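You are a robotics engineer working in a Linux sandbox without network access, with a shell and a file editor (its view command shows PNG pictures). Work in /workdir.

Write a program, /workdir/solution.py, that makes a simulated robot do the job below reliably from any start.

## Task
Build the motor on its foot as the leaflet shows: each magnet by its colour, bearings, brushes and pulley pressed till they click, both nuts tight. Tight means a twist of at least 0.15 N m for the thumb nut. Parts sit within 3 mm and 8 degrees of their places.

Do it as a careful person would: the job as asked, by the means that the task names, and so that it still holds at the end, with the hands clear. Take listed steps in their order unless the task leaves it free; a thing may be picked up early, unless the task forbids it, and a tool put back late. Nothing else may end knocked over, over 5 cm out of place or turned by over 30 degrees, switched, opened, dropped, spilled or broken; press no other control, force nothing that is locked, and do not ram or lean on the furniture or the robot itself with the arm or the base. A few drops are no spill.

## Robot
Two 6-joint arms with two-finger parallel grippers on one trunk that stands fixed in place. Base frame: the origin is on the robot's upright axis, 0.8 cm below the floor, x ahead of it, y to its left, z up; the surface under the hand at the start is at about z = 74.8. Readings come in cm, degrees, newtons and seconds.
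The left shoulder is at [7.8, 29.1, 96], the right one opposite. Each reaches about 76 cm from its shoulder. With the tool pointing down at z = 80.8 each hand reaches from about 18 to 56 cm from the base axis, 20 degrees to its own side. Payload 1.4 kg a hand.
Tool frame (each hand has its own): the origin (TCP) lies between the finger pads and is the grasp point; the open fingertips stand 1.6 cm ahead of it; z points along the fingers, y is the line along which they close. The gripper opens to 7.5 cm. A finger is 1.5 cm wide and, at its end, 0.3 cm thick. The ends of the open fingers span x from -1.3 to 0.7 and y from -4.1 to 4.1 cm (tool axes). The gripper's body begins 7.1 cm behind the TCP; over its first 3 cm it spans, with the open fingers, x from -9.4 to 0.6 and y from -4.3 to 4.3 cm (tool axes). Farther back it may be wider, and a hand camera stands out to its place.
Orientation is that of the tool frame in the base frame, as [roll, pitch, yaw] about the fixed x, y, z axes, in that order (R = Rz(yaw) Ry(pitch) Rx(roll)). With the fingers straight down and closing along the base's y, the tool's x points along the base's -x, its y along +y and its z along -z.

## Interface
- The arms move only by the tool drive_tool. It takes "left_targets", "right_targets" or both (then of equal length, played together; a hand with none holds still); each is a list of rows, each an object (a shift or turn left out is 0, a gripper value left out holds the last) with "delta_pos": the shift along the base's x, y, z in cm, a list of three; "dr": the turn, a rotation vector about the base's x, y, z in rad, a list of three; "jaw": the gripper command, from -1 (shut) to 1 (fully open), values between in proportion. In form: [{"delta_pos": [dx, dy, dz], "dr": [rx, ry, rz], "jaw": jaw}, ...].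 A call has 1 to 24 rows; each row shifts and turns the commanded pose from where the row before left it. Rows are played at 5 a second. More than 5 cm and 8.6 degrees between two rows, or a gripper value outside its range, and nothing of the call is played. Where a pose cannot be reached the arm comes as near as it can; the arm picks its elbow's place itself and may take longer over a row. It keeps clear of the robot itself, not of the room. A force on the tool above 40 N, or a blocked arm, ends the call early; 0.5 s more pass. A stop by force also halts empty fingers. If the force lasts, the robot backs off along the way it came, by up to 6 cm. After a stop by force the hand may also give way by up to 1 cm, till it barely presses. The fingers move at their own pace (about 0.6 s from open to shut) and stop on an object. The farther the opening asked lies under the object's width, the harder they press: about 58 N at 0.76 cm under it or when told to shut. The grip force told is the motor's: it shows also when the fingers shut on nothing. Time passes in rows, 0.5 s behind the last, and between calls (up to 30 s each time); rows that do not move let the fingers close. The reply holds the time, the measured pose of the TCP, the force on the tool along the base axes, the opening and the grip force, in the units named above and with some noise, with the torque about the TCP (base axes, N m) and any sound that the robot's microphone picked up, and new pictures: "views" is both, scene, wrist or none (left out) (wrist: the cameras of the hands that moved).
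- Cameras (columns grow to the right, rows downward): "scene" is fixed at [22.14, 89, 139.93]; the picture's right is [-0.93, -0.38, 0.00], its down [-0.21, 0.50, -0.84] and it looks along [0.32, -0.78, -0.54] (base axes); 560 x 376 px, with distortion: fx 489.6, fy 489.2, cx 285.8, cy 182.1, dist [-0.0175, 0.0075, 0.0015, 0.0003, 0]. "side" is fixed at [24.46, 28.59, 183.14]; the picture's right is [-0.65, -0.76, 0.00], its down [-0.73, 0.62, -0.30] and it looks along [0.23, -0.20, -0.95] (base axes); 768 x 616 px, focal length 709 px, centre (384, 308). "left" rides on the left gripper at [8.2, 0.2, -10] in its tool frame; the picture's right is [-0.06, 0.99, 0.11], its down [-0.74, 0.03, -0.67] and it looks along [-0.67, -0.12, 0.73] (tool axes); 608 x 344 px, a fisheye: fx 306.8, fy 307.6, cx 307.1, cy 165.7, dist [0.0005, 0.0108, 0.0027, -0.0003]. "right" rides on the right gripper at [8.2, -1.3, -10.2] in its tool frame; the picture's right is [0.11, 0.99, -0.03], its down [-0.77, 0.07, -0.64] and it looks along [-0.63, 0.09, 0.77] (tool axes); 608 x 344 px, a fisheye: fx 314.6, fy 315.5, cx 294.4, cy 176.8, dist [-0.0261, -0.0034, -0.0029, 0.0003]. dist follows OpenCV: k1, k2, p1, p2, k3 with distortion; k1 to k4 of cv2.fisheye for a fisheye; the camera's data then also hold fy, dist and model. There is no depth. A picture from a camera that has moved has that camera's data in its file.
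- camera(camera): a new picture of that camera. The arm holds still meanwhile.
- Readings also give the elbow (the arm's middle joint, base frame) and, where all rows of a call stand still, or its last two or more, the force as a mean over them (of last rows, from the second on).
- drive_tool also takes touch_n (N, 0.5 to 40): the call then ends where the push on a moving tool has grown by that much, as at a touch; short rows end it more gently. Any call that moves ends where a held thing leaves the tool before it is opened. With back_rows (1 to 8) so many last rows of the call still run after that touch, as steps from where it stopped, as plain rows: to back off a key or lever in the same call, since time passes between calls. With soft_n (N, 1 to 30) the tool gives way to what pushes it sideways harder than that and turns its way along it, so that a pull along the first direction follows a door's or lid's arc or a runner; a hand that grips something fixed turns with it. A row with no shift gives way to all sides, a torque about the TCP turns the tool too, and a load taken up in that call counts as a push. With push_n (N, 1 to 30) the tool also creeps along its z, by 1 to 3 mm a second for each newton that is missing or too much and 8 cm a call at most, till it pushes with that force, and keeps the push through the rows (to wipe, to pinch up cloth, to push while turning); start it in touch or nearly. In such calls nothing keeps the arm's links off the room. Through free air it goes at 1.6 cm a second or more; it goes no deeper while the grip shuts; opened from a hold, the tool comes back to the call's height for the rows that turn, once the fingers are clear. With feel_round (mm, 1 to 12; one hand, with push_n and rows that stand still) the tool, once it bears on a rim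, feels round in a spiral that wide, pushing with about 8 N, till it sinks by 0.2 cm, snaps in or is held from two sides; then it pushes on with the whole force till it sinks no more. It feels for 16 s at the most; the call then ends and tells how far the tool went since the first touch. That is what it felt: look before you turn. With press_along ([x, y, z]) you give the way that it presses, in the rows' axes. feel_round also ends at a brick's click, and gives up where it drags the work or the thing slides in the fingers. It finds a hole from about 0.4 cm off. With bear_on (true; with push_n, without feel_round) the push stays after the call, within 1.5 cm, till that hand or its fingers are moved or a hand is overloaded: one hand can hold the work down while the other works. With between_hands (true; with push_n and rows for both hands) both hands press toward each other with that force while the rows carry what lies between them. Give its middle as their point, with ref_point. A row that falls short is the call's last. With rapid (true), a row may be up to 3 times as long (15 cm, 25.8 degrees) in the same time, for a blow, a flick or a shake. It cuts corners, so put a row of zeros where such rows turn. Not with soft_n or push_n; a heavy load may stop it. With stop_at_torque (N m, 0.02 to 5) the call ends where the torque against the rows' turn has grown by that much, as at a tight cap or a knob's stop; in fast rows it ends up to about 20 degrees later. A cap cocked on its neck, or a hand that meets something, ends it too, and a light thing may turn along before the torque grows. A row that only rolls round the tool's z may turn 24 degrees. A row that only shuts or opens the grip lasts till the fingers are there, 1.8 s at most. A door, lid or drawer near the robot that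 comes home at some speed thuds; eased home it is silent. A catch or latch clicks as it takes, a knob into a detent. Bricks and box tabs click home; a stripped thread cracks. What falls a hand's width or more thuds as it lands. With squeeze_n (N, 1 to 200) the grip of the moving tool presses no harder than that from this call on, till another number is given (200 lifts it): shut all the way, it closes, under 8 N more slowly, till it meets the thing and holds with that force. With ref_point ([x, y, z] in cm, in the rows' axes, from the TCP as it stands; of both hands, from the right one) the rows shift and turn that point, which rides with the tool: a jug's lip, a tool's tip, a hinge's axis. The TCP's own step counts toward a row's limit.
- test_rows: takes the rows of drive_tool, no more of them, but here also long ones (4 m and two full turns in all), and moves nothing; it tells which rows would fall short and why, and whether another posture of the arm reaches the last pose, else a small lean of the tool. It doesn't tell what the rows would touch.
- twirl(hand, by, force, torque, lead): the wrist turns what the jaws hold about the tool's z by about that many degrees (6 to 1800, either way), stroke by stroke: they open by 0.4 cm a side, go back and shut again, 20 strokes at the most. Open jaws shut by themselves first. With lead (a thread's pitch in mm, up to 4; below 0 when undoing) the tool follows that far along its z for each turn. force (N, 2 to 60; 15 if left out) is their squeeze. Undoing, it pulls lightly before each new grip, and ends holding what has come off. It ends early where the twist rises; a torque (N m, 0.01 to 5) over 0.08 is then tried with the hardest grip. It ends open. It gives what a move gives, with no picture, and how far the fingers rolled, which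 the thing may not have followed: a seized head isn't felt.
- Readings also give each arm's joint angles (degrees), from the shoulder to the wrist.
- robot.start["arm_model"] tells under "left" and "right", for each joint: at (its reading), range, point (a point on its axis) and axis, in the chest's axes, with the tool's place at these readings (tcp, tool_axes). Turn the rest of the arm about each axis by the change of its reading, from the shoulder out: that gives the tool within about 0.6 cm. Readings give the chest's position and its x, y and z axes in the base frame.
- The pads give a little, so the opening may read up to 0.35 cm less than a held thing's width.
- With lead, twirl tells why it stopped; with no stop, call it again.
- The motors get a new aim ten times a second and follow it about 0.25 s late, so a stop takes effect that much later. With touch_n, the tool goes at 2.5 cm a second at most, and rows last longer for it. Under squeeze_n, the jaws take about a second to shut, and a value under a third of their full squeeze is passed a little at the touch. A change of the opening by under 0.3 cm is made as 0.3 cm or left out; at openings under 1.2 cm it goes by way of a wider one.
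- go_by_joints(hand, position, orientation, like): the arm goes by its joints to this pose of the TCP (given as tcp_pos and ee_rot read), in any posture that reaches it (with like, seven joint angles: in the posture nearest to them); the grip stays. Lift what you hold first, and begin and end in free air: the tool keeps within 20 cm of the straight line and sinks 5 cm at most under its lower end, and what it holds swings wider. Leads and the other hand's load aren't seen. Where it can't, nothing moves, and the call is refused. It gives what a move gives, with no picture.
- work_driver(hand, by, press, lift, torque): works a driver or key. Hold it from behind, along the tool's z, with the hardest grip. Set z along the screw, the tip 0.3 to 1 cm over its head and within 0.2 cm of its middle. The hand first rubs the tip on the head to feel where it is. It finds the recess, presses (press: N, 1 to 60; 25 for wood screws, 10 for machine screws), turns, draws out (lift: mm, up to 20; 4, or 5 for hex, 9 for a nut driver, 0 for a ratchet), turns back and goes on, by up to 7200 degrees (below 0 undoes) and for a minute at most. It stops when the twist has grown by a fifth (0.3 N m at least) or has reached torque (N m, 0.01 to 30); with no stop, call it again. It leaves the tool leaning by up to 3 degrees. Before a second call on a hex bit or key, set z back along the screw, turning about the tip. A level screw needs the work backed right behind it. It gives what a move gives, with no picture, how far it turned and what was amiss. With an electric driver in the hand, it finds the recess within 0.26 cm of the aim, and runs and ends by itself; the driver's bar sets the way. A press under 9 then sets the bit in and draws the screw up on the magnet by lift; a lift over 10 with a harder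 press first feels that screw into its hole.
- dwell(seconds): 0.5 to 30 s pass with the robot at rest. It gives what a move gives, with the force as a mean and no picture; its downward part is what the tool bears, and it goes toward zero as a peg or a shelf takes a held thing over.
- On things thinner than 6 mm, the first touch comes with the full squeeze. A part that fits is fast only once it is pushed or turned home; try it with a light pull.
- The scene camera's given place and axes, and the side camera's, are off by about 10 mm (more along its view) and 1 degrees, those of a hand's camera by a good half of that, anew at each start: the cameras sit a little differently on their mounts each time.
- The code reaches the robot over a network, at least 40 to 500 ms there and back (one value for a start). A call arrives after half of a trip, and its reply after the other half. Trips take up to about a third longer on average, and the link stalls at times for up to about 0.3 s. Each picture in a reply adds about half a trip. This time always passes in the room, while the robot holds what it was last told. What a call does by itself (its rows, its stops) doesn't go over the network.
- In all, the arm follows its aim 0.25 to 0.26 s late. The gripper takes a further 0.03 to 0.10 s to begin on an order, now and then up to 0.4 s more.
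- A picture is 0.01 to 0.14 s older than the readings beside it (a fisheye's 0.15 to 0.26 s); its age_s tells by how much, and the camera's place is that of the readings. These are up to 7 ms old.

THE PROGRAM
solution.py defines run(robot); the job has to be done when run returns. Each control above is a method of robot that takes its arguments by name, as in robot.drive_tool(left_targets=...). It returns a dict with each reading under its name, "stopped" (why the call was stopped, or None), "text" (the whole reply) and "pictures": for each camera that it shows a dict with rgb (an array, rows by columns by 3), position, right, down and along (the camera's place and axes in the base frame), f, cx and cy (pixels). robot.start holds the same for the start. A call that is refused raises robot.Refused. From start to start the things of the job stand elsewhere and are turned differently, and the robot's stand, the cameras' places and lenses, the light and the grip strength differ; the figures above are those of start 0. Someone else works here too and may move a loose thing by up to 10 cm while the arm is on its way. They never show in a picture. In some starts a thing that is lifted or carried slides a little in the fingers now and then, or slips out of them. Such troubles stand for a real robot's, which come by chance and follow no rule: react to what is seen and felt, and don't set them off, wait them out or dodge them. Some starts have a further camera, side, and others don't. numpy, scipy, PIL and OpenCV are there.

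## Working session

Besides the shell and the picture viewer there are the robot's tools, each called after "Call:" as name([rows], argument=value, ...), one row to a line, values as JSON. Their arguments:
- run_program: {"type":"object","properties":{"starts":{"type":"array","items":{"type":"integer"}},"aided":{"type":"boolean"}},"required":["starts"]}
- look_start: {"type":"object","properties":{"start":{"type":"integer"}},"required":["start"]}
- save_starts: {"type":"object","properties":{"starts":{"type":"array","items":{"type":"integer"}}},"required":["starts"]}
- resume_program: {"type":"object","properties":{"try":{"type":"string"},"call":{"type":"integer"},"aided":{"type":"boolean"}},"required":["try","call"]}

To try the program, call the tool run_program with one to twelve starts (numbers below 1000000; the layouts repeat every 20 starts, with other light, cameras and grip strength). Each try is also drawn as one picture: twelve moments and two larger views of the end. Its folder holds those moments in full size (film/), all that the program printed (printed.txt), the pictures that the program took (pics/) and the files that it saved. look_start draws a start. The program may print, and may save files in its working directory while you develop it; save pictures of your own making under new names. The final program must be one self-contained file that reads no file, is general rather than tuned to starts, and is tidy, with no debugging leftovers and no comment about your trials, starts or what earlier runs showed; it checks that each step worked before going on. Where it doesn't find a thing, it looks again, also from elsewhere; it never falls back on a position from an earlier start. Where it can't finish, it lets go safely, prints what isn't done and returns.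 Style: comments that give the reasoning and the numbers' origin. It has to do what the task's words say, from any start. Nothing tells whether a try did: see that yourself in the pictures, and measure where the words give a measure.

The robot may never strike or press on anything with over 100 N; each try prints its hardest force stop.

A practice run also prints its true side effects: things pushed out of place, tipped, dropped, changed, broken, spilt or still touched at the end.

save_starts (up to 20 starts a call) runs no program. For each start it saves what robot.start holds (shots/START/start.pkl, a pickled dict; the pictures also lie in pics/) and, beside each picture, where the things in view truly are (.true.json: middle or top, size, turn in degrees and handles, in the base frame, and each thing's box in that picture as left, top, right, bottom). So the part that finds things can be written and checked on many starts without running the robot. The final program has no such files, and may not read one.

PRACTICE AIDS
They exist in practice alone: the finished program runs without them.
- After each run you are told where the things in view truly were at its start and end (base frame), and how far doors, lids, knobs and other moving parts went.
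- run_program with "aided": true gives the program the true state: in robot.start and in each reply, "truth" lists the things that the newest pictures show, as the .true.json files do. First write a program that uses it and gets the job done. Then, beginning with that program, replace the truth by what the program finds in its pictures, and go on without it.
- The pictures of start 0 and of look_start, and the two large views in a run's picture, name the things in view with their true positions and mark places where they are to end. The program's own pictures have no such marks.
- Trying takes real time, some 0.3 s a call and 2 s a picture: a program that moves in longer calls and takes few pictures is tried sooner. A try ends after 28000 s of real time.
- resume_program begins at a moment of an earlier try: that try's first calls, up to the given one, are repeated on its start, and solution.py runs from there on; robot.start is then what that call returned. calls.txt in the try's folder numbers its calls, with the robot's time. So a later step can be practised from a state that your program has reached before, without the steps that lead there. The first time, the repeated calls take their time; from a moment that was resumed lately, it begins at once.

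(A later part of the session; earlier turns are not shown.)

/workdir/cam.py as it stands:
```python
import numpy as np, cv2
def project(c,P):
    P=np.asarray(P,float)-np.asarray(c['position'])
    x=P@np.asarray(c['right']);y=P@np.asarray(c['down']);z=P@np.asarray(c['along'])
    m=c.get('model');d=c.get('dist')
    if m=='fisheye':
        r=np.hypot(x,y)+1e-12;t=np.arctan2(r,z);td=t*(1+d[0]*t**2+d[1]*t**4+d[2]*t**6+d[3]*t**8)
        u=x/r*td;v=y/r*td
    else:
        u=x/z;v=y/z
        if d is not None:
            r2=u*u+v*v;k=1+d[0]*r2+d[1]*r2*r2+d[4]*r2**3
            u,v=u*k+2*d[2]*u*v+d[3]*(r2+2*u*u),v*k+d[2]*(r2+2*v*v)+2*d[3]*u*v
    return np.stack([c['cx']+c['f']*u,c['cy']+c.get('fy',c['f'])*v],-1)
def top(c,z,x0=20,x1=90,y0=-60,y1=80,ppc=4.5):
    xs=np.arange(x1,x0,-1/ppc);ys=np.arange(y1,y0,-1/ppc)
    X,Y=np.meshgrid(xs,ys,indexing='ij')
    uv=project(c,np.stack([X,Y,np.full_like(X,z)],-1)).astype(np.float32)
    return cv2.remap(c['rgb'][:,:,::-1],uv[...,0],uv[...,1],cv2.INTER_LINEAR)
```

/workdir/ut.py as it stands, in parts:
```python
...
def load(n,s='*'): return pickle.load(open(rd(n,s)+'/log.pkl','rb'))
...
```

View /tmp/a.png

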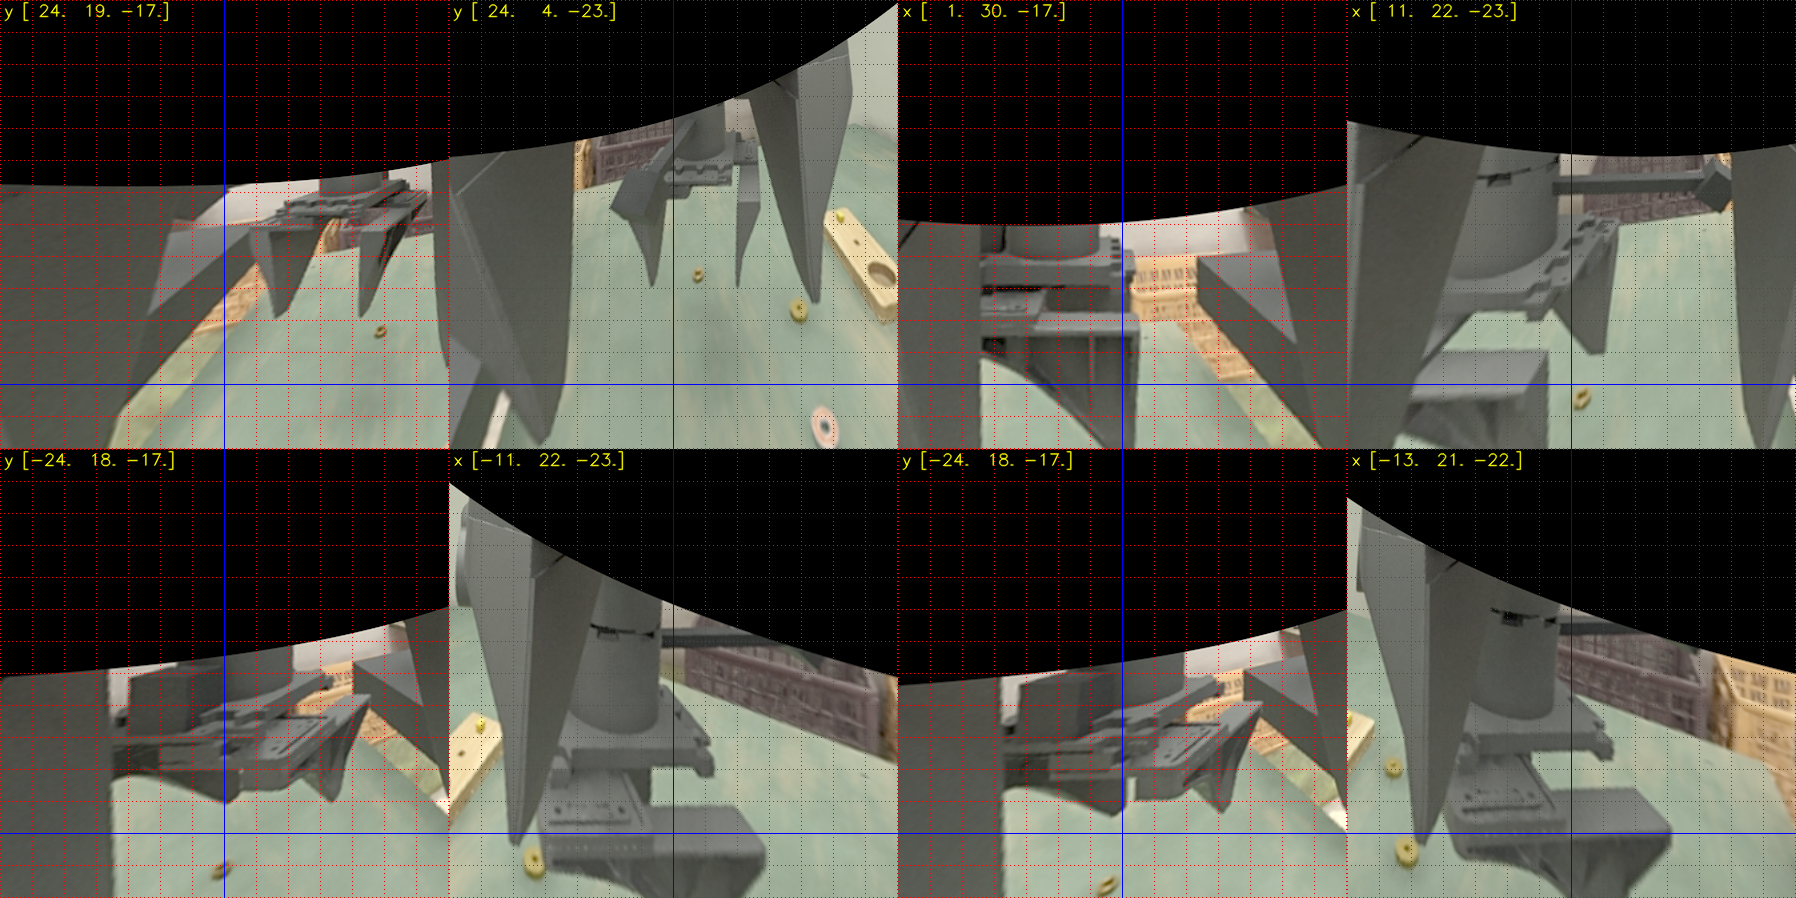

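```bash
cd /workdir && df -h . /tmp | cat; du -sh runs/*; ls runs/007_start7/pics | wc -l; ls runs/007_start7/pics | head -12 | tr '\n' ' '; ls runs/007_start7/pics | tail -3; head -c 700 runs/007_start7/calls.txt; python - <<'E'
from ut import *
L=load(7,7);P=[(i,k,p) for i,(n,a,o) in enumerate(L) for k,p in o['pictures'].items()];print(len(P),len(L),P[-1][:2],P[-1][2].keys())
f=sorted(glob.glob('runs/007_start7/pics/*.png'))[-1];print(np.abs(cv2.imread(f)[:,:,::-1].astype(int)-P[-1][2]['rgb']).max())
print(L[5][2].get('truth'), [len(o.get('truth') or []) for n,a,o in L[:30]])
E
```

```text
Filesystem      Size  Used Avail Use% Mounted on
/dev/vda        252G  2.1G   80G   3% /
/dev/vda        252G  2.1G   80G   3% /
9.9M	runs/002_start0
41M	runs/003_start3
9.1M	runs/004_start0
8.9M	runs/004_start5
9.4M	runs/004_start8
9.7M	runs/005_start0
9.5M	runs/005_start5
80M	runs/006_start17
79M	runs/006_start3
76M	runs/007_start17
85M	runs/007_start7
9.8M	runs/008_start15
9.8M	runs/008_start19
9.6M	runs/008_start5
10M	runs/008_start6
182
000_left.json 000_left.png 000_right.json 000_right.png 000_scene.json 000_scene.png 000_side.json 000_side.png 005_left.json 005_left.png 008_left.json 008_left.png 372_right.png
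377_right.json
377_right.png
1 4.0 s drive_tool
2 8.4 s drive_tool
3 9.5 s drive_tool
4 10.9 s drive_tool
5 16.3 s drive_tool
6 17.5 s drive_tool
7 22.9 s drive_tool
8 24.4 s drive_tool
9 29.9 s drive_tool
10 32.4 s drive_tool
11 37.8 s drive_tool
12 40.2 s drive_tool
13 44.9 s drive_tool
14 49.5 s drive_tool
15 54.9 s drive_tool
16 56.6 s drive_tool
17 61.0 s drive_tool
18 65.2 s drive_tool
19 66.8 s drive_tool
20 68.6 s drive_tool
21 70.4 s drive_tool
22 72.2 s drive_tool
23 74.0 s drive_tool
24 79.4 s drive_tool
25 80.5 s drive_tool
26 81.7 s drive_tool
27 83.1 s drive_tool
28 88.5 s drive_tool
29 89.6 s drive_tool
30 95.1 s drive_tool
31 96.7 s drive_tool
32 102.1 s drive_tool
33 104.7 s drive_tool
34 110.1 s drive_91 333 (330, 'right') dict_keys(['position', 'right', 'down', 'along', 'f', 'cx', 'cy', 'fy', 'dist', 'model', 'age_s', 'rgb'])
0
[{'name': 'motor foot', 'centre': [55.1, 3.9, 79.8], 'size': [13.1, 8.9, 10.0], 'yaw': -88.0, 'tilt': 0, 'foot_top_z': [74.8, 84.8]}, {'name': 'copper armature', 'centre': [41.6, -9.2, 80.5], 'size': [5.0, 5.0, 11.5], 'yaw': -23.0, 'tilt': 0, 'foot_top_z': [74.8, 86.3]}, {'name': 'brass spacer', 'centre': [62.2, -31.8, 75.2], 'size': [1.7, 1.7, 0.8], 'yaw': 116.0, 'tilt': 0, 'foot_top_z': [74.8, 75.6]}, {'name': 'steel motor can', 'centre': [65.8, 26.6, 78.0], 'size': [6.1, 6.1, 6.5], 'yaw': 66.0, 'tilt': 0, 'foot_top_z': [74.8, 81.3]}, {'name': 'end shield', 'centre': [50.9, 36.0, 75.4], 'size': [10.1, 6.1, 1.4], 'yaw': -89.0, 'tilt': 0, 'foot_top_z': [74.8, 76.1]}, {'name': 'cooling fan', 'centre': [42.5, 18.1, 75.8], 'size': [5.3, 5.3, 2.1], 'yaw': 3.0, 'tilt': 0, 'foot_top_z': [74.8, 76.8]}, {'name': 'ball bearing', 'centre': [30.3, -7.2, 75.2], 'size': [2.5, 2.5, 0.8], 'yaw': 132.0, 'tilt': 0, 'foot_top_z': [74.8, 75.6]}, {'name':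 'red magnet', 'centre': [37.4, 8.5, 75.6], 'size': [4.6, 1.6, 4.6], 'yaw': 113.0, 'tilt': 90, 'foot_top_z': [74.8, 76.4]}, {'name': 'blue magnet', 'centre': [43.6, -28.3, 75.6], 'size': [4.6, 1.6, 4.6], 'yaw': -110.0, 'tilt': 90, 'foot_top_z': [74.8, 76.4]}, {'name': 'ball bearing', 'centre': [37.2, -22.1, 75.2], 'size': [2.5, 2.5, 0.8], 'yaw': -65.0, 'tilt': 0, 'foot_top_z': [74.8, 75.6]}, {'name': 'yellow carbon brush', 'centre': [56.8, -7.3, 75.2], 'size': [1.3, 0.8, 3.1], 'yaw': -147.0, 'tilt': 90, 'foot_top_z': [74.8, 75.6]}, {'name': 'yellow carbon brush', 'centre': [58.0, -24.4, 77.1], 'size': [1.3, 0.8, 3.1], 'yaw': 85.0, 'tilt': 0, 'foot_top_z': [75.6, 78.7]}, {'name': 'thumb nut', 'centre': [55.3, 18.6, 75.4], 'size': [2.3, 2.3, 1.4], 'yaw': -46.0, 'tilt': 0, 'foot_top_z': [74.8, 76.1]}, {'name': 'thumb nut', 'centre': [46.8, -10.8, 75.4], 'size': [2.3, 2.3, 1.4], 'yaw': -88.0, 'tilt': 0, 'foot_top_z': [74.8, 76.1]}, {'name': 'black pulley', 'centre': [42.8, 30.7, 75.5], 'size': [2.5, 2.5, 1.5], 'yaw': 118.0, 'tilt': 0, 'foot_top_z': [74.8, 76.2]}, {'name': 'scrap tray', 'centre': [61.6, 72.6, 75.9], 'size': [11.5, 9.0, 2.2], 'yaw': -95.0, 'tilt': 0, 'foot_top_z': [74.8, 77.0]}] [16, 16, 16, 16, 16, 16, 16, 16, 16, 16, 16, 16, 16, 16, 16, 16, 16, 16, 16, 16, 16, 16, 16, 16, 16, 16, 16, 16, 16, 16]
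```

```bash
cd /workdir && ls && wc -l src/*.py && cat src/a_geom.py src/b_view.py
```

```text
cam.py
ed.py
exp
pics
runs
shots
solution.py
src
start0
tr.py
ut.py
  147 src/a_geom.py
   55 src/b_view.py
   85 src/c_arm.py
  235 src/d_shapes.py
  264 src/e_table.py
  160 src/f_fit.py
  946 total
import itertools
import math

import cv2
import numpy as np
from scipy.ndimage import gaussian_filter1d
from scipy.spatial import ConvexHull
from scipy.spatial.transform import Rotation

UP = np.array([0.0, 0.0, 1.0])


def unit(v):
    v = np.asarray(v, float)
    return v / (np.linalg.norm(v, axis=-1, keepdims=True) + 1e-12)


def rot(vector):
    return cv2.Rodrigues(np.asarray(vector, float))[0]


def rotvec(matrix):
    return Rotation.from_matrix(matrix).as_rotvec()


def pose(turn=None, place=(0, 0, 0)):
    T = np.eye(4)
    if turn is not None:
        T[:3, :3] = turn
    T[:3, 3] = place
    return T


def inverse(T):
    return pose(T[:3, :3].T, -T[:3, :3].T @ T[:3, 3])


def apply(T, points):
    return np.asarray(points, float) @ T[:3, :3].T + T[:3, 3]


def difference(A, B):
    """The turn (rad, base axes) and shift that lead from pose B to pose A."""
    return np.r_[rotvec(A[:3, :3] @ B[:3, :3].T), A[:3, 3] - B[:3, 3]]


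def moved(T, twist):
    return pose(rot(twist[:3]) @ T[:3, :3], T[:3, 3] + twist[3:])


def shifted(T, shift):
    T = np.array(T)
    T[..., :3, 3] += shift
    return T


def about(axis, degrees):
    return rot(unit(axis) * math.radians(degrees))


def wrap(degrees):
    return (degrees + 180.0) % 360.0 - 180.0


def signed_angle(a, b, axis):
    a = a - axis * (a @ axis)
    b = b - axis * (b @ axis)
    return math.degrees(math.atan2(np.cross(a, b) @ axis, a @ b))


class Kinematics:
    JOINTS = (0, 1, 3, 4, 5, 6)

    def __init__(self, start, side):
        m = start["arm_model"][side]
        chest = pose(np.array(start["chest axes"]).T, start["chest position"])
        j = list(self.JOINTS)
        self.shift = np.zeros(3)
        self.q0 = np.array(m["at"])[j]
        self.range = np.array(m["range"])[j]
        self.points = apply(chest, np.array(m["point"])[j])
        self.axes = unit(np.array(m["axis"])[j] @ chest[:3, :3].T)
        u, _, vt = np.linalg.svd(np.array(m["tool_axes"]).T)
        self.tool0 = chest @ pose(u @ vt, m["tcp"])
        square = np.array([0.0, 0.0, 90.0, 90.0, 90.0, 0.0])
        links = self.links(square)
        self.points = np.array([apply(T, p) for T, p in zip(links, self.points)])
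        self.axes = np.array([T[:3, :3] @ a for T, a in zip(links, self.axes)]).round()
        self.tool0, self.q0 = links[-1] @ self.tool0, square
        self.base = self.points[0]
        self.shoulder = self.points[1] - [self.base[0], self.base[1], 0]
        self.upper = np.linalg.norm(self.points[2] - self.points[1])
        fore = self.points[3] - self.points[2]
        self.fore, self.crank = np.linalg.norm(fore), math.atan2(fore[2], fore[0])
        self.wrist0 = np.array([*self.points[5][:2], self.points[4][2]])
        self.neck = self.points[3][2] - self.wrist0[2]
        self.wrist = apply(inverse(self.tool0), self.wrist0)
        self.mirror = self.axes[0][2]

    def links(self, q):
        T, out = pose(None, self.shift), []
        for p, a, d in zip(self.points, self.axes, np.radians(q - self.q0)):
            R = rot(a * d)
            T = T @ pose(R, p - R @ p)
            out.append(T)
        return out

    def forward(self, q):
        return self.links(q)[-1] @ self.tool0

    def solve(self, T):
        """Joint angles for one or many tool poses, and how many degrees they stay clear of every limit."""
        T = np.asarray(T)
        R = T[..., :3, :3]
        w = T[..., :3, 3] + R @ self.wrist - self.shift - [self.base[0], self.base[1], 0]
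        az = np.arctan2(w[..., 1], w[..., 0])
        out = np.stack([np.cos(az), np.sin(az), 0 * az], -1)
        side = np.cross(UP, out)
        z = R[..., 2]
        pitch = np.arctan2((z * out).sum(-1), -z[..., 2])
        swing = np.arcsin(np.clip((z * side).sum(-1), -1, 1))
        ahead = out * np.cos(pitch)[..., None] + UP * np.sin(pitch)[..., None]
        roll = np.arctan2((np.cross(-ahead, R[..., 0]) * z).sum(-1), (-ahead * R[..., 0]).sum(-1))
        r = np.hypot(w[..., 0], w[..., 1]) - self.neck * np.sin(pitch) - self.shoulder[0]
        h = w[..., 2] + self.neck * np.cos(pitch) - self.shoulder[2]
        d = np.hypot(r, h)
        c = (self.upper ** 2 + self.fore ** 2 - d * d) / (2 * self.upper * self.fore)
        elbow = np.arccos(np.clip(c, -1, 1)) - self.crank
        lift = np.arctan2(r, h) - np.arccos(np.clip((self.upper ** 2 + d * d - self.fore ** 2) / (2 * self.upper * d), -1, 1))
        q = np.degrees(np.stack([self.mirror * az, lift, math.pi - elbow, elbow - lift - pitch,
                                 math.pi / 2 - self.mirror * swing, self.mirror * roll], -1))
        margin = np.minimum(q - self.range[:, 0], self.range[:, 1] - q).min(-1)
        return q, np.minimum(margin, 5 * (self.upper + self.fore - d))

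    def jacobian(self, q, point=None):
        """Turn (rad) and shift (cm) of the tool at a point, for one radian of each joint."""
        links = np.array(self.links(q))
        point = (links[-1] @ self.tool0)[:3, 3] if point is None else point
        axes = np.einsum("jab,jb->ja", links[:, :3, :3], self.axes)
        pivots = np.einsum("jab,jb->ja", links[:, :3, :3], self.points) + links[:, :3, 3]
        return np.vstack([axes.T, np.cross(axes, point - pivots).T])

    def refine(self, q, T):
        """Joint readings come in tenths of a degree; the TCP, in tenths of a millimetre, sharpens them."""
        weight = np.array([1 / math.radians(0.1)] * 3 + [1 / 0.015] * 3)
        J = self.jacobian(q) * weight[:, None] * math.radians(1)
        return q + np.linalg.solve(J.T @ J + np.eye(6) / 0.1 ** 2, J.T @ (weight * difference(shifted(T, self.shift), self.forward(q))))


# ---------------------------------------------------------------- pictures

def sample(image, uv, method=cv2.INTER_LINEAR):
    """Bilinear samples of an image at any array of pixel positions."""
    flat = np.ascontiguousarray(uv, np.float32).reshape(-1, 2)
    count = len(flat)
    flat = np.pad(flat, ((0, -count % 512 if count else 512), (0, 0))).reshape(-1, 512, 2)
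    out = cv2.remap(image, flat, None, method, borderMode=cv2.BORDER_REPLICATE)
    return out.reshape(-1, *image.shape[2:])[:count].reshape(uv.shape[:-1] + image.shape[2:])


def blur(image, sigma):
    return cv2.GaussianBlur(image, (0, 0), sigma)


def disc(radius):
    return cv2.getStructuringElement(cv2.MORPH_ELLIPSE, (2 * radius + 1, 2 * radius + 1))


def stated_pose(picture):
    u, _, vt = np.linalg.svd(np.array([picture["right"], picture["down"], picture["along"]]).T)
    return pose(u @ vt, picture["position"])


class Lens:
    """The fisheye of a hand camera (OpenCV's model), in the camera's own axes."""

    def __init__(self, picture):
        self.focal = np.array([picture["f"], picture.get("fy", picture["f"])])
        self.centre = np.array([picture["cx"], picture["cy"]])
        self.k = np.array(picture["dist"], float)
        self.shape = picture["rgb"].shape[:2]
        radius = np.linalg.norm(np.stack(np.meshgrid(*map(np.arange, self.shape[::-1])), -1) - self.centre, axis=-1)
        rings = radius.astype(int).ravel()
        light = np.bincount(rings, picture["rgb"].max(-1).ravel() > 22) / np.maximum(np.bincount(rings), 1)
        self.lit = (radius < np.flatnonzero(light > 0.5).max() - 6).astype(np.uint8)
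        self.lit = np.pad(self.lit[3:-3, 3:-3], 3)

    def bend(self, t):
        t2 = t * t
        return 1 + t2 * (self.k[0] + t2 * (self.k[1] + t2 * (self.k[2] + t2 * self.k[3])))

    def project(self, points):
        r = np.hypot(points[..., 0], points[..., 1]) + 1e-9
        t = np.arctan2(r, points[..., 2])
        return self.centre + self.focal * points[..., :2] * (t * self.bend(np.minimum(t, 1.3)) / r)[..., None]

    def rays(self, uv):
        xy = (uv - self.centre) / self.focal
        r = t = np.hypot(xy[..., 0], xy[..., 1]) + 1e-9
        for _ in range(6):
            t = r / self.bend(np.minimum(t, 1.3))
        return np.concatenate([xy * (np.sin(t) / r)[..., None], np.cos(t)[..., None]], -1)
```

```bash
cd /workdir && cat src/c_arm.py src/d_shapes.py
```

```text
# ---------------------------------------------------------------- arms

# Degrees that a joint stays behind its command for friction, and half its gear play.
BAND = np.array([0.5, 1.2, 0.85, 0.85, 0.56, 0.7])
PLAY = np.array([0.17, 0.08, 0.05, 0.1, 0.13, 0.16])
# N m that a motor gives for each degree between command and reading.
STIFFNESS = np.radians([80.0, 80.0, 80.0, 10.0, 10.0, 10.0])
# Degrees that the two bending wrist joints sag, unread, under the level hand's weight.
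SAG = (0.8, 0.35)
OPEN = 7.5
WORKING = np.array([20.0, 35, 100, 45, 90, 0])


class Failure(Exception):
    """A step didn't work; the caller looks again and tries anew."""


class Arm:
    def __init__(self, robot, side):
        self.robot, self.side = robot, side
        self.kin = Kinematics(robot.start, side)
        picture = robot.start["pictures"][side]
        self.lens = Lens(picture)
        self.read(robot.start)
        self.stated_mount = inverse(self.reading) @ stated_pose(picture)
        self.mount = self.stated_mount
        self.offset, self.residue, self.slack = np.zeros(6), np.zeros(6), np.zeros(6)
        self.command, self.jaw = self.q.copy(), OPEN
        self.held = None

    def read(self, reply):
        side = self.side
        turn = Rotation.from_euler("xyz", reply[side + "_ee_rot"], degrees=True).as_matrix()
        self.reading = pose(turn, reply[side + "_tcp_pos"])
        self.q = self.kin.refine(np.array(reply[side + "_joint angles"])[list(self.kin.JOINTS)], self.reading)
        self.width = reply[side + "_grip_width"]
        self.force = np.array(reply.get(side + "_mean force", reply[side + "_contact_force"]))
        self.torque = np.array(reply[side + "_wrist_torque"])
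        self.reply = reply

    def bend(self, q):
        """What the true joint angles have beyond the motors' readings q."""
        pitch, swing = math.radians(180 - q[1] - q[2] - q[3]), math.radians(90 - q[4])
        return self.offset + [0, 0, 0, SAG[0] * math.sin(pitch), SAG[1] * math.sin(swing) * math.cos(pitch), 0]

    def angles(self):
        return self.q + self.bend(self.q) - self.slack + self.residue

    def tool(self):
        return self.kin.forward(self.angles())

    def play(self, commands, jaw=None, **options):
        """Plays joint commands as rows; returns why the robot stopped early, or None."""
        self.jaw = self.jaw if jaw is None else jaw
        for first in range(0, len(commands), 24):
            rows, before, motor = [], self.kin.forward(self.command), self.q
            for command in commands[first:first + 24]:
                T = self.kin.forward(command)
                rows.append({"delta_pos": (T[:3, 3] - before[:3, 3]).tolist(),
                             "dr": rotvec(T[:3, :3] @ before[:3, :3].T).tolist()})
                before = T
                dragged = np.clip(motor, command - BAND, command + BAND)
                self.slack, motor = np.clip(self.slack + dragged - motor, -PLAY, PLAY), dragged
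            if jaw is not None:
                rows[0]["jaw"] = float(np.clip(2 * jaw / OPEN - 1, -1, 1))
            self.read(self.robot.drive_tool(**{self.side + "_targets": rows}, **options))
            if self.reply["stopped"]:
                self.command = self.q.copy()
                return self.reply["stopped"]
            self.command = np.array(command)
        return None

    def steps(self, corners, step):
        """Joint commands along a polyline from the present command, at most `step` cm of tool travel apart."""
        out, last = [], self.command
        for corner in corners:
            J = max((self.kin.jacobian(q) @ np.radians(corner - last) for q in (last, (last + corner) / 2, corner)),
                    key=lambda twist: np.linalg.norm(twist[3:]))
            count = int(max(np.linalg.norm(J[3:]) / step, np.linalg.norm(J[:3]) * 36 / step,
                            np.abs(corner - last).max() * 0.5 / step)) + 1
            out += [last + (corner - last) * (i + 1) / count for i in range(count)]
            last = corner
        return out


# ---------------------------------------------------------------- shapes of the parts

def circle(radius, x=0.0, y=0.0, start=0.0, end=360.0):
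    whole = end - start >= 360
    a = np.radians(np.linspace(start, end, int((end - start) / (7.5 if radius > 0.7 else 15)) + (not whole), endpoint=not whole))
    return np.c_[x + radius * np.cos(a), y + radius * np.sin(a)]


def oblong(length, width, x=0.0, y=0.0, turn=0.0):
    corners = np.array([[-1, -1], [1, -1], [1, 1], [-1, 1]]) * [length / 2, width / 2] + [x, y]
    return corners @ about(UP, turn)[:2, :2].T


def sector(inner, outer, middle, half):
    span = {"start": middle - half, "end": middle + half}
    return np.vstack([circle(outer, **span), circle(inner, **span)[::-1]])


def hull(*outlines):
    points = np.vstack(outlines)
    return points[ConvexHull(points).vertices]


class Prism:
    """An outline with holes, drawn out along z from low to high."""
    CELL, RIM = 0.04, 2.0

    def __init__(self, colour, low, high, outline, *holes):
        self.colour, self.low, self.high = colour, low, high
        self.loops = [outline] + [hole[::-1] for hole in holes]
        self.box = np.array([[*outline.min(0), low], [*outline.max(0), high]])
        self.field = None

    def flat_distance(self, xy):
        origin = self.box[0, :2] - self.RIM
        if self.field is None:
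            size = ((self.box[1, :2] + self.RIM - origin) / self.CELL).astype(int) + 2
            cells = (np.stack(np.meshgrid(*map(np.arange, size)), -1) * self.CELL + origin).astype(np.float32)
            nearest, inside = np.full(cells.shape[:2], np.inf), np.zeros(cells.shape[:2], bool)
            for loop in self.loops:
                for a, b in zip(loop, np.roll(loop, -1, 0)):
                    x, y, d = cells[..., 0] - a[0], cells[..., 1] - a[1], b - a
                    t = np.clip((x * d[0] + y * d[1]) / (d @ d), 0, 1)
                    nearest = np.minimum(nearest, (x - t * d[0]) ** 2 + (y - t * d[1]) ** 2)
                    inside ^= ((cells[..., 1] < a[1]) != (cells[..., 1] < b[1])) & ((x * d[1] < y * d[0]) == (d[1] > 0))
            self.field = (np.sqrt(nearest) * np.where(inside, -1, 1)).astype(np.float32)
        within = np.clip(xy, origin, self.box[1, :2] + self.RIM)
        d, beyond = sample(self.field, (within - origin) / self.CELL), np.linalg.norm(xy - within, axis=-1)
        return np.where(beyond > 0, np.hypot(d, beyond), d)

    def distance(self, points):
        flat = self.flat_distance(points[..., :2])
        tall = np.maximum(self.low - points[..., 2], points[..., 2] - self.high)
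        return np.where((flat > 0) & (tall > 0), np.hypot(flat, tall), np.maximum(flat, tall))

    def entry(self, origins, rays, shrink=0.0):
        """How far each ray runs before it is inside; infinite if it misses."""
        with np.errstate(divide="ignore", invalid="ignore"):
            a, b = (self.box[0] + shrink - origins) / rays, (self.box[1] - shrink - origins) / rays
        first, last = np.maximum(np.minimum(a, b).max(-1), 0), np.maximum(a, b).min(-1)
        out, through = np.full(len(rays), np.inf), np.flatnonzero(first < last)
        if len(through) and self.high - self.low > 2 * shrink:
            first, last = first[through, None], last[through, None]
            t = first + (last - first) * np.linspace(0, 1, int(min((last - first).max() / 0.08, 60)) + 2)
            xy = np.broadcast_to(origins, rays.shape)[through, None, :2] + t[..., None] * rays[through, None, :2]
            out[through] = np.where(self.flat_distance(xy) < -shrink, t, np.inf).min(1)
        return out

    def edges(self, eye, spacing):
        """Points, directions and outward normals along the rims, the corners and the outline as seen from eye."""
        out = []
        for loop in self.loops:
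            sides = np.roll(loop, -1, 0) - loop
            lengths, ahead = np.linalg.norm(sides, axis=1), unit(sides)
            normals, ends = ahead[:, ::-1] * [1, -1], np.cumsum(lengths)
            count = max(int(ends[-1] / spacing), 8)
            along = (np.arange(count) + 0.5) * ends[-1] / count
            k = np.searchsorted(ends, along)
            xy, zero = loop[k] + ahead[k] * (along - ends[k] + lengths[k])[:, None], np.zeros(count)
            for z, face in ((self.low, -1), (self.high, 1)):
                out.append(np.c_[xy, zero + z, ahead[k], zero, normals[k], zero + face])
            facing = ((eye[:2] - loop) * normals).sum(1) > 0
            corner = (facing != np.roll(facing, 1)) | (facing & ((normals * np.roll(normals, 1, 0)).sum(1) < 0.7))
            count = int((self.high - self.low) / spacing)
            for k in np.flatnonzero(corner) if count else ():
                row = np.tile([*loop[k], 0, 0, 0, 1, *unit(normals[k] + normals[k - 1]), 0], (count, 1))
                row[:, 2] = self.low + (np.arange(count) + 0.5) * (self.high - self.low) / count
                out.append(row)
        return np.vstack(out)


class Shape:
    def __init__(self, *prisms):
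        self.prisms = prisms
        self.box = np.array([np.min([p.box[0] for p in prisms], 0), np.max([p.box[1] for p in prisms], 0)])
        self.middle, self.radius = self.box.mean(0), np.linalg.norm(self.box[1] - self.box[0]) / 2
        corners = np.vstack([np.c_[p.loops[0], np.full(len(p.loops[0]), z)] for p in prisms for z in (p.low, p.high)])
        self.corners = corners[ConvexHull(corners).vertices]

    def distance(self, points):
        return np.min([p.distance(points) for p in self.prisms], 0)


STUD, WINDOW = 3.9, 1.95
SHAPES = {
    "foot": Shape(
        Prism("dark", 0, 1.0, oblong(12.34, 8.34)),
        Prism("red", 1.0, 1.02, oblong(4.08, 0.86, 0, -3.53)), Prism("blue", 1.0, 1.02, oblong(4.08, 0.86, 0, 3.53)),
        Prism("light", 1.0, 1.4, circle(2.89)), Prism("light", 1.4, 1.97, circle(1.76), circle(1.24)),
        Prism("light", 1.4, 1.97, sector(1.7, 2.58, 0, 25)), Prism("light", 1.4, 1.97, sector(1.7, 2.58, 180, 25)),
        Prism("steel", 1.0, 9.45, circle(0.24, STUD)), Prism("steel", 1.0, 9.45, circle(0.24, -STUD))),
    "bearing": Shape(Prism("steel", 0, 0.8, circle(1.19), circle(0.44)), Prism("orange", -0.01, 0.81, circle(1.0), circle(0.64))),
    "red magnet": Shape(Prism("red", 0, 4.4, sector(1.97, 2.55, 90, 58))),
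    "blue magnet": Shape(Prism("blue", 0, 4.4, sector(1.97, 2.55, 90, 58))),
    "armature": Shape(
        Prism("steel", 0, 10.88, circle(0.39)), Prism("copper", 1.1, 4.7, circle(1.4)), Prism("steel", 1.5, 4.1, circle(1.66)),
        Prism("copper", 4.7, 5.08, circle(2.33))),
    "spacer": Shape(Prism("brass", 0, 0.8, circle(0.79), circle(0.43))),
    "can": Shape(Prism("steel", 0, 6.2, circle(2.89), circle(2.65))),
    "shield": Shape(
        Prism("light", 0, 0.85, hull(circle(2.9), circle(0.9, STUD), circle(0.9, -STUD)), circle(0.48), circle(0.29, STUD),
              circle(0.29, -STUD), oblong(0.84, 0.65, 0, WINDOW), oblong(0.84, 0.65, 0, -WINDOW)),
        Prism("light", 0.85, 1.28, circle(1.43), circle(1.23))),
    "brush": Shape(Prism("dark", 0, 1.72, oblong(0.8, 0.56)), Prism("yellow", 1.72, 2.95, oblong(1.18, 0.8))),
    "nut": Shape(Prism("brass", 0, 0.4, circle(0.6), circle(0.28)), Prism("brass", 0.4, 1.3, circle(1.08), circle(0.28))),
    "fan": Shape(
        Prism("cream", 0, 2.0, circle(0.92), circle(0.42)), Prism("cream", 0.8, 1.0, circle(2.5), circle(0.6)),
        *[Prism("cream", 1.0, 1.8, oblong(1.7, 0.19, 1.64, 0, 45 * k)) for k in range(8)]),
    "pulley": Shape(
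        Prism("dark", 0, 0.2, circle(1.2), circle(0.6)), Prism("dark", 0, 1.4, circle(0.85), circle(0.43)),
        Prism("dark", 1.2, 1.4, circle(1.2), circle(0.6))),
    "block": Shape(
        Prism("wood", 0, 0.6, oblong(14.0, 5.0)),
        Prism("wood", 0, 2.4, oblong(15.0, 6.0), circle(1.75, -4.2), oblong(0.9, 0.7, 0.8), oblong(0.9, 0.7, 5.0))),
}


class Body:
    """A thing in the room: a shape, its size against the nominal one, and its pose."""

    def __init__(self, kind, T, scale):
        self.kind, self.shape, self.T, self.scale = kind, SHAPES[kind], T, scale

    def at(self, T):
        return Body(self.kind, T, self.scale)

    def local(self, points):
        return (points - self.T[:3, 3]) @ self.T[:3, :3] / self.scale

    def world(self, points):
        return apply(self.T, np.asarray(points) * self.scale)

    def middle(self):
        return self.world(self.shape.middle)

    def corners(self):
        return self.world(self.shape.corners)

    def distance(self, points, exact_within=3.0):
        p = self.local(points)
        d = np.linalg.norm(np.maximum(np.maximum(self.shape.box[0] - p, p - self.shape.box[1]), 0), axis=-1)
        near = d < exact_within
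        if near.any():
            d[near] = self.shape.distance(p[near])
        return d * self.scale

    def entries(self, origins, rays, shrink=0.0):
        origins, rays = self.local(origins), rays @ self.T[:3, :3]
        out = np.full((len(self.shape.prisms), len(rays)), np.inf)
        near = np.linalg.norm(np.cross(self.shape.middle - origins, rays), axis=-1) < self.shape.radius
        if near.any():
            origins = np.broadcast_to(origins, rays.shape)[near]
            out[:, near] = [p.entry(origins, rays[near], shrink) for p in self.shape.prisms]
        return out * self.scale

    def edges(self, eye):
        """The edges that the body itself doesn't hide from eye, about four pixels apart."""
        local = self.local(eye)
        spacing = max(np.linalg.norm(local - self.shape.middle) / 75, 0.15)
        rows = [p.edges(local, spacing) for p in self.shape.prisms]
        owner, rows = np.repeat(np.arange(len(rows)), [len(r) for r in rows]), np.vstack(rows)
        # A rim that goes on flush into a neighbouring prism is no edge.
        real = self.shape.distance(rows[:, :3] + rows[:, 6:] * [0.06, 0.06, -0.005]) > 0
        points = self.world(rows[real, :3])
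        seen = np.isinf(self.entries(points, unit(eye - points), 0.025).min(0))
        self.debug = (rows[real][seen], owner[real][seen])
        return points[seen], rows[real][seen, 3:6] @ self.T[:3, :3].T


# ---------------------------------------------------------------- shape of the hand

class Convex:
    """A convex piece of the hand in tool axes; it rides along y with `slide` times the opening."""

    def __init__(self, corners, slide=0.0):
        self.corners, self.slide = np.array(corners, float), np.array([0, slide, 0])
        self.planes = np.unique(ConvexHull(self.corners).equations.round(5), axis=0)

    def blocks(self, a, b, width, swell):
        """Which of the straight lines from the points a to b pass through the piece."""
        da, db = ((p - self.slide * width) @ self.planes[:, :3].T + self.planes[:, 3] - swell for p in (a, b))
        t = da / (da - db + 1e-12)
        first, last = np.where(da > 0, t, 0).max(-1), np.where(db > 0, t, 1).min(-1)
        return (first < last) & ~((da > 0) & (db > 0)).any(-1)


def brick(xs, ys, zs, slide=0.0):
    return Convex(list(itertools.product(xs, ys, zs)), slide)


TIP = np.array([0.2, 0.0, 1.6])
FINGER_END = [[0.7, 0, 1.6], [-0.3, 0, 1.6], [0.7, 0.2, 1.6], [-0.3, 0.2, 1.6], [0.7, 0, -1.6], [0.7, 0.75, -1.6], [-3.8, 0, -1.6], [-3.8, 0.75, -1.6]]
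FINGER_ROOT = FINGER_END[4:] + [[0.7, 2.35, -5.5], [0.7, 2.35, -7], [0.7, 0.3, -7], [-9.4, 0.3, -7], [-9.4, 2.35, -7], [-9.4, 2.35, -5.5], [-9.4, 0.2, -3.6], [-9.4, 1.6, -3.6]]
FINGERS = [Convex(np.array(piece) * [1, side, 1], side / 2) for piece in (FINGER_END, FINGER_ROOT) for side in (1, -1)]
HAND = FINGERS + [
    brick((-4.4, 0.7), (-2.4, 3.6), (-8.0, -6.6), -0.5), brick((-9.4, -4.4), (-3.6, 2.4), (-8.0, -6.6), 0.5),
    brick((-9.6, 0.7), (-4.3, 4.3), (-10.1, -7.4)), brick((-9.6, -1.4), (-3, 3), (-20, -10))]
# Corners of the two fingers' outlines as their own camera sees them: from the pad's back edge over the tip to the root.
FINGER_OUTLINES = {side: np.array([[-3.8, 0.12, -2.22], [-0.57, -0.01, 1.57], [0.62, 0.02, 1.61], [0.65, 0.27, 1.63],
                                   [0.64, 0.77, -1.08], *root])
                   for side, root in ((1, [[0.69, 2.51, -5.32], [0.61, 2.4, -6.5]]), (-1, [[0.66, 2.41, -5.1], [1.12, 2.05, -6.5]]))}
SHUT = -0.22                           # the pads give when they meet, though the opening reads 0


def hand_mask(arm, width):
    """1 where a picture shows the room: not the own fingers, and not the black beyond the fisheye's circle."""
    free = np.zeros(arm.lens.shape, np.uint8)
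    free[2:-2, 2:-2] = 1
    for piece in HAND[:-1]:
        corners = apply(inverse(arm.mount), piece.corners + piece.slide * width)
        lines = corners[:, None] + (corners[None] - corners[:, None]) * np.array([0, 0.25, 0.5])[:, None, None, None]
        cv2.fillConvexPoly(free, cv2.convexHull(arm.lens.project(lines.reshape(-1, 3)).round().astype(np.int32)), 0)
    return cv2.erode(free * arm.lens.lit, disc(3)).astype(np.float32)
```

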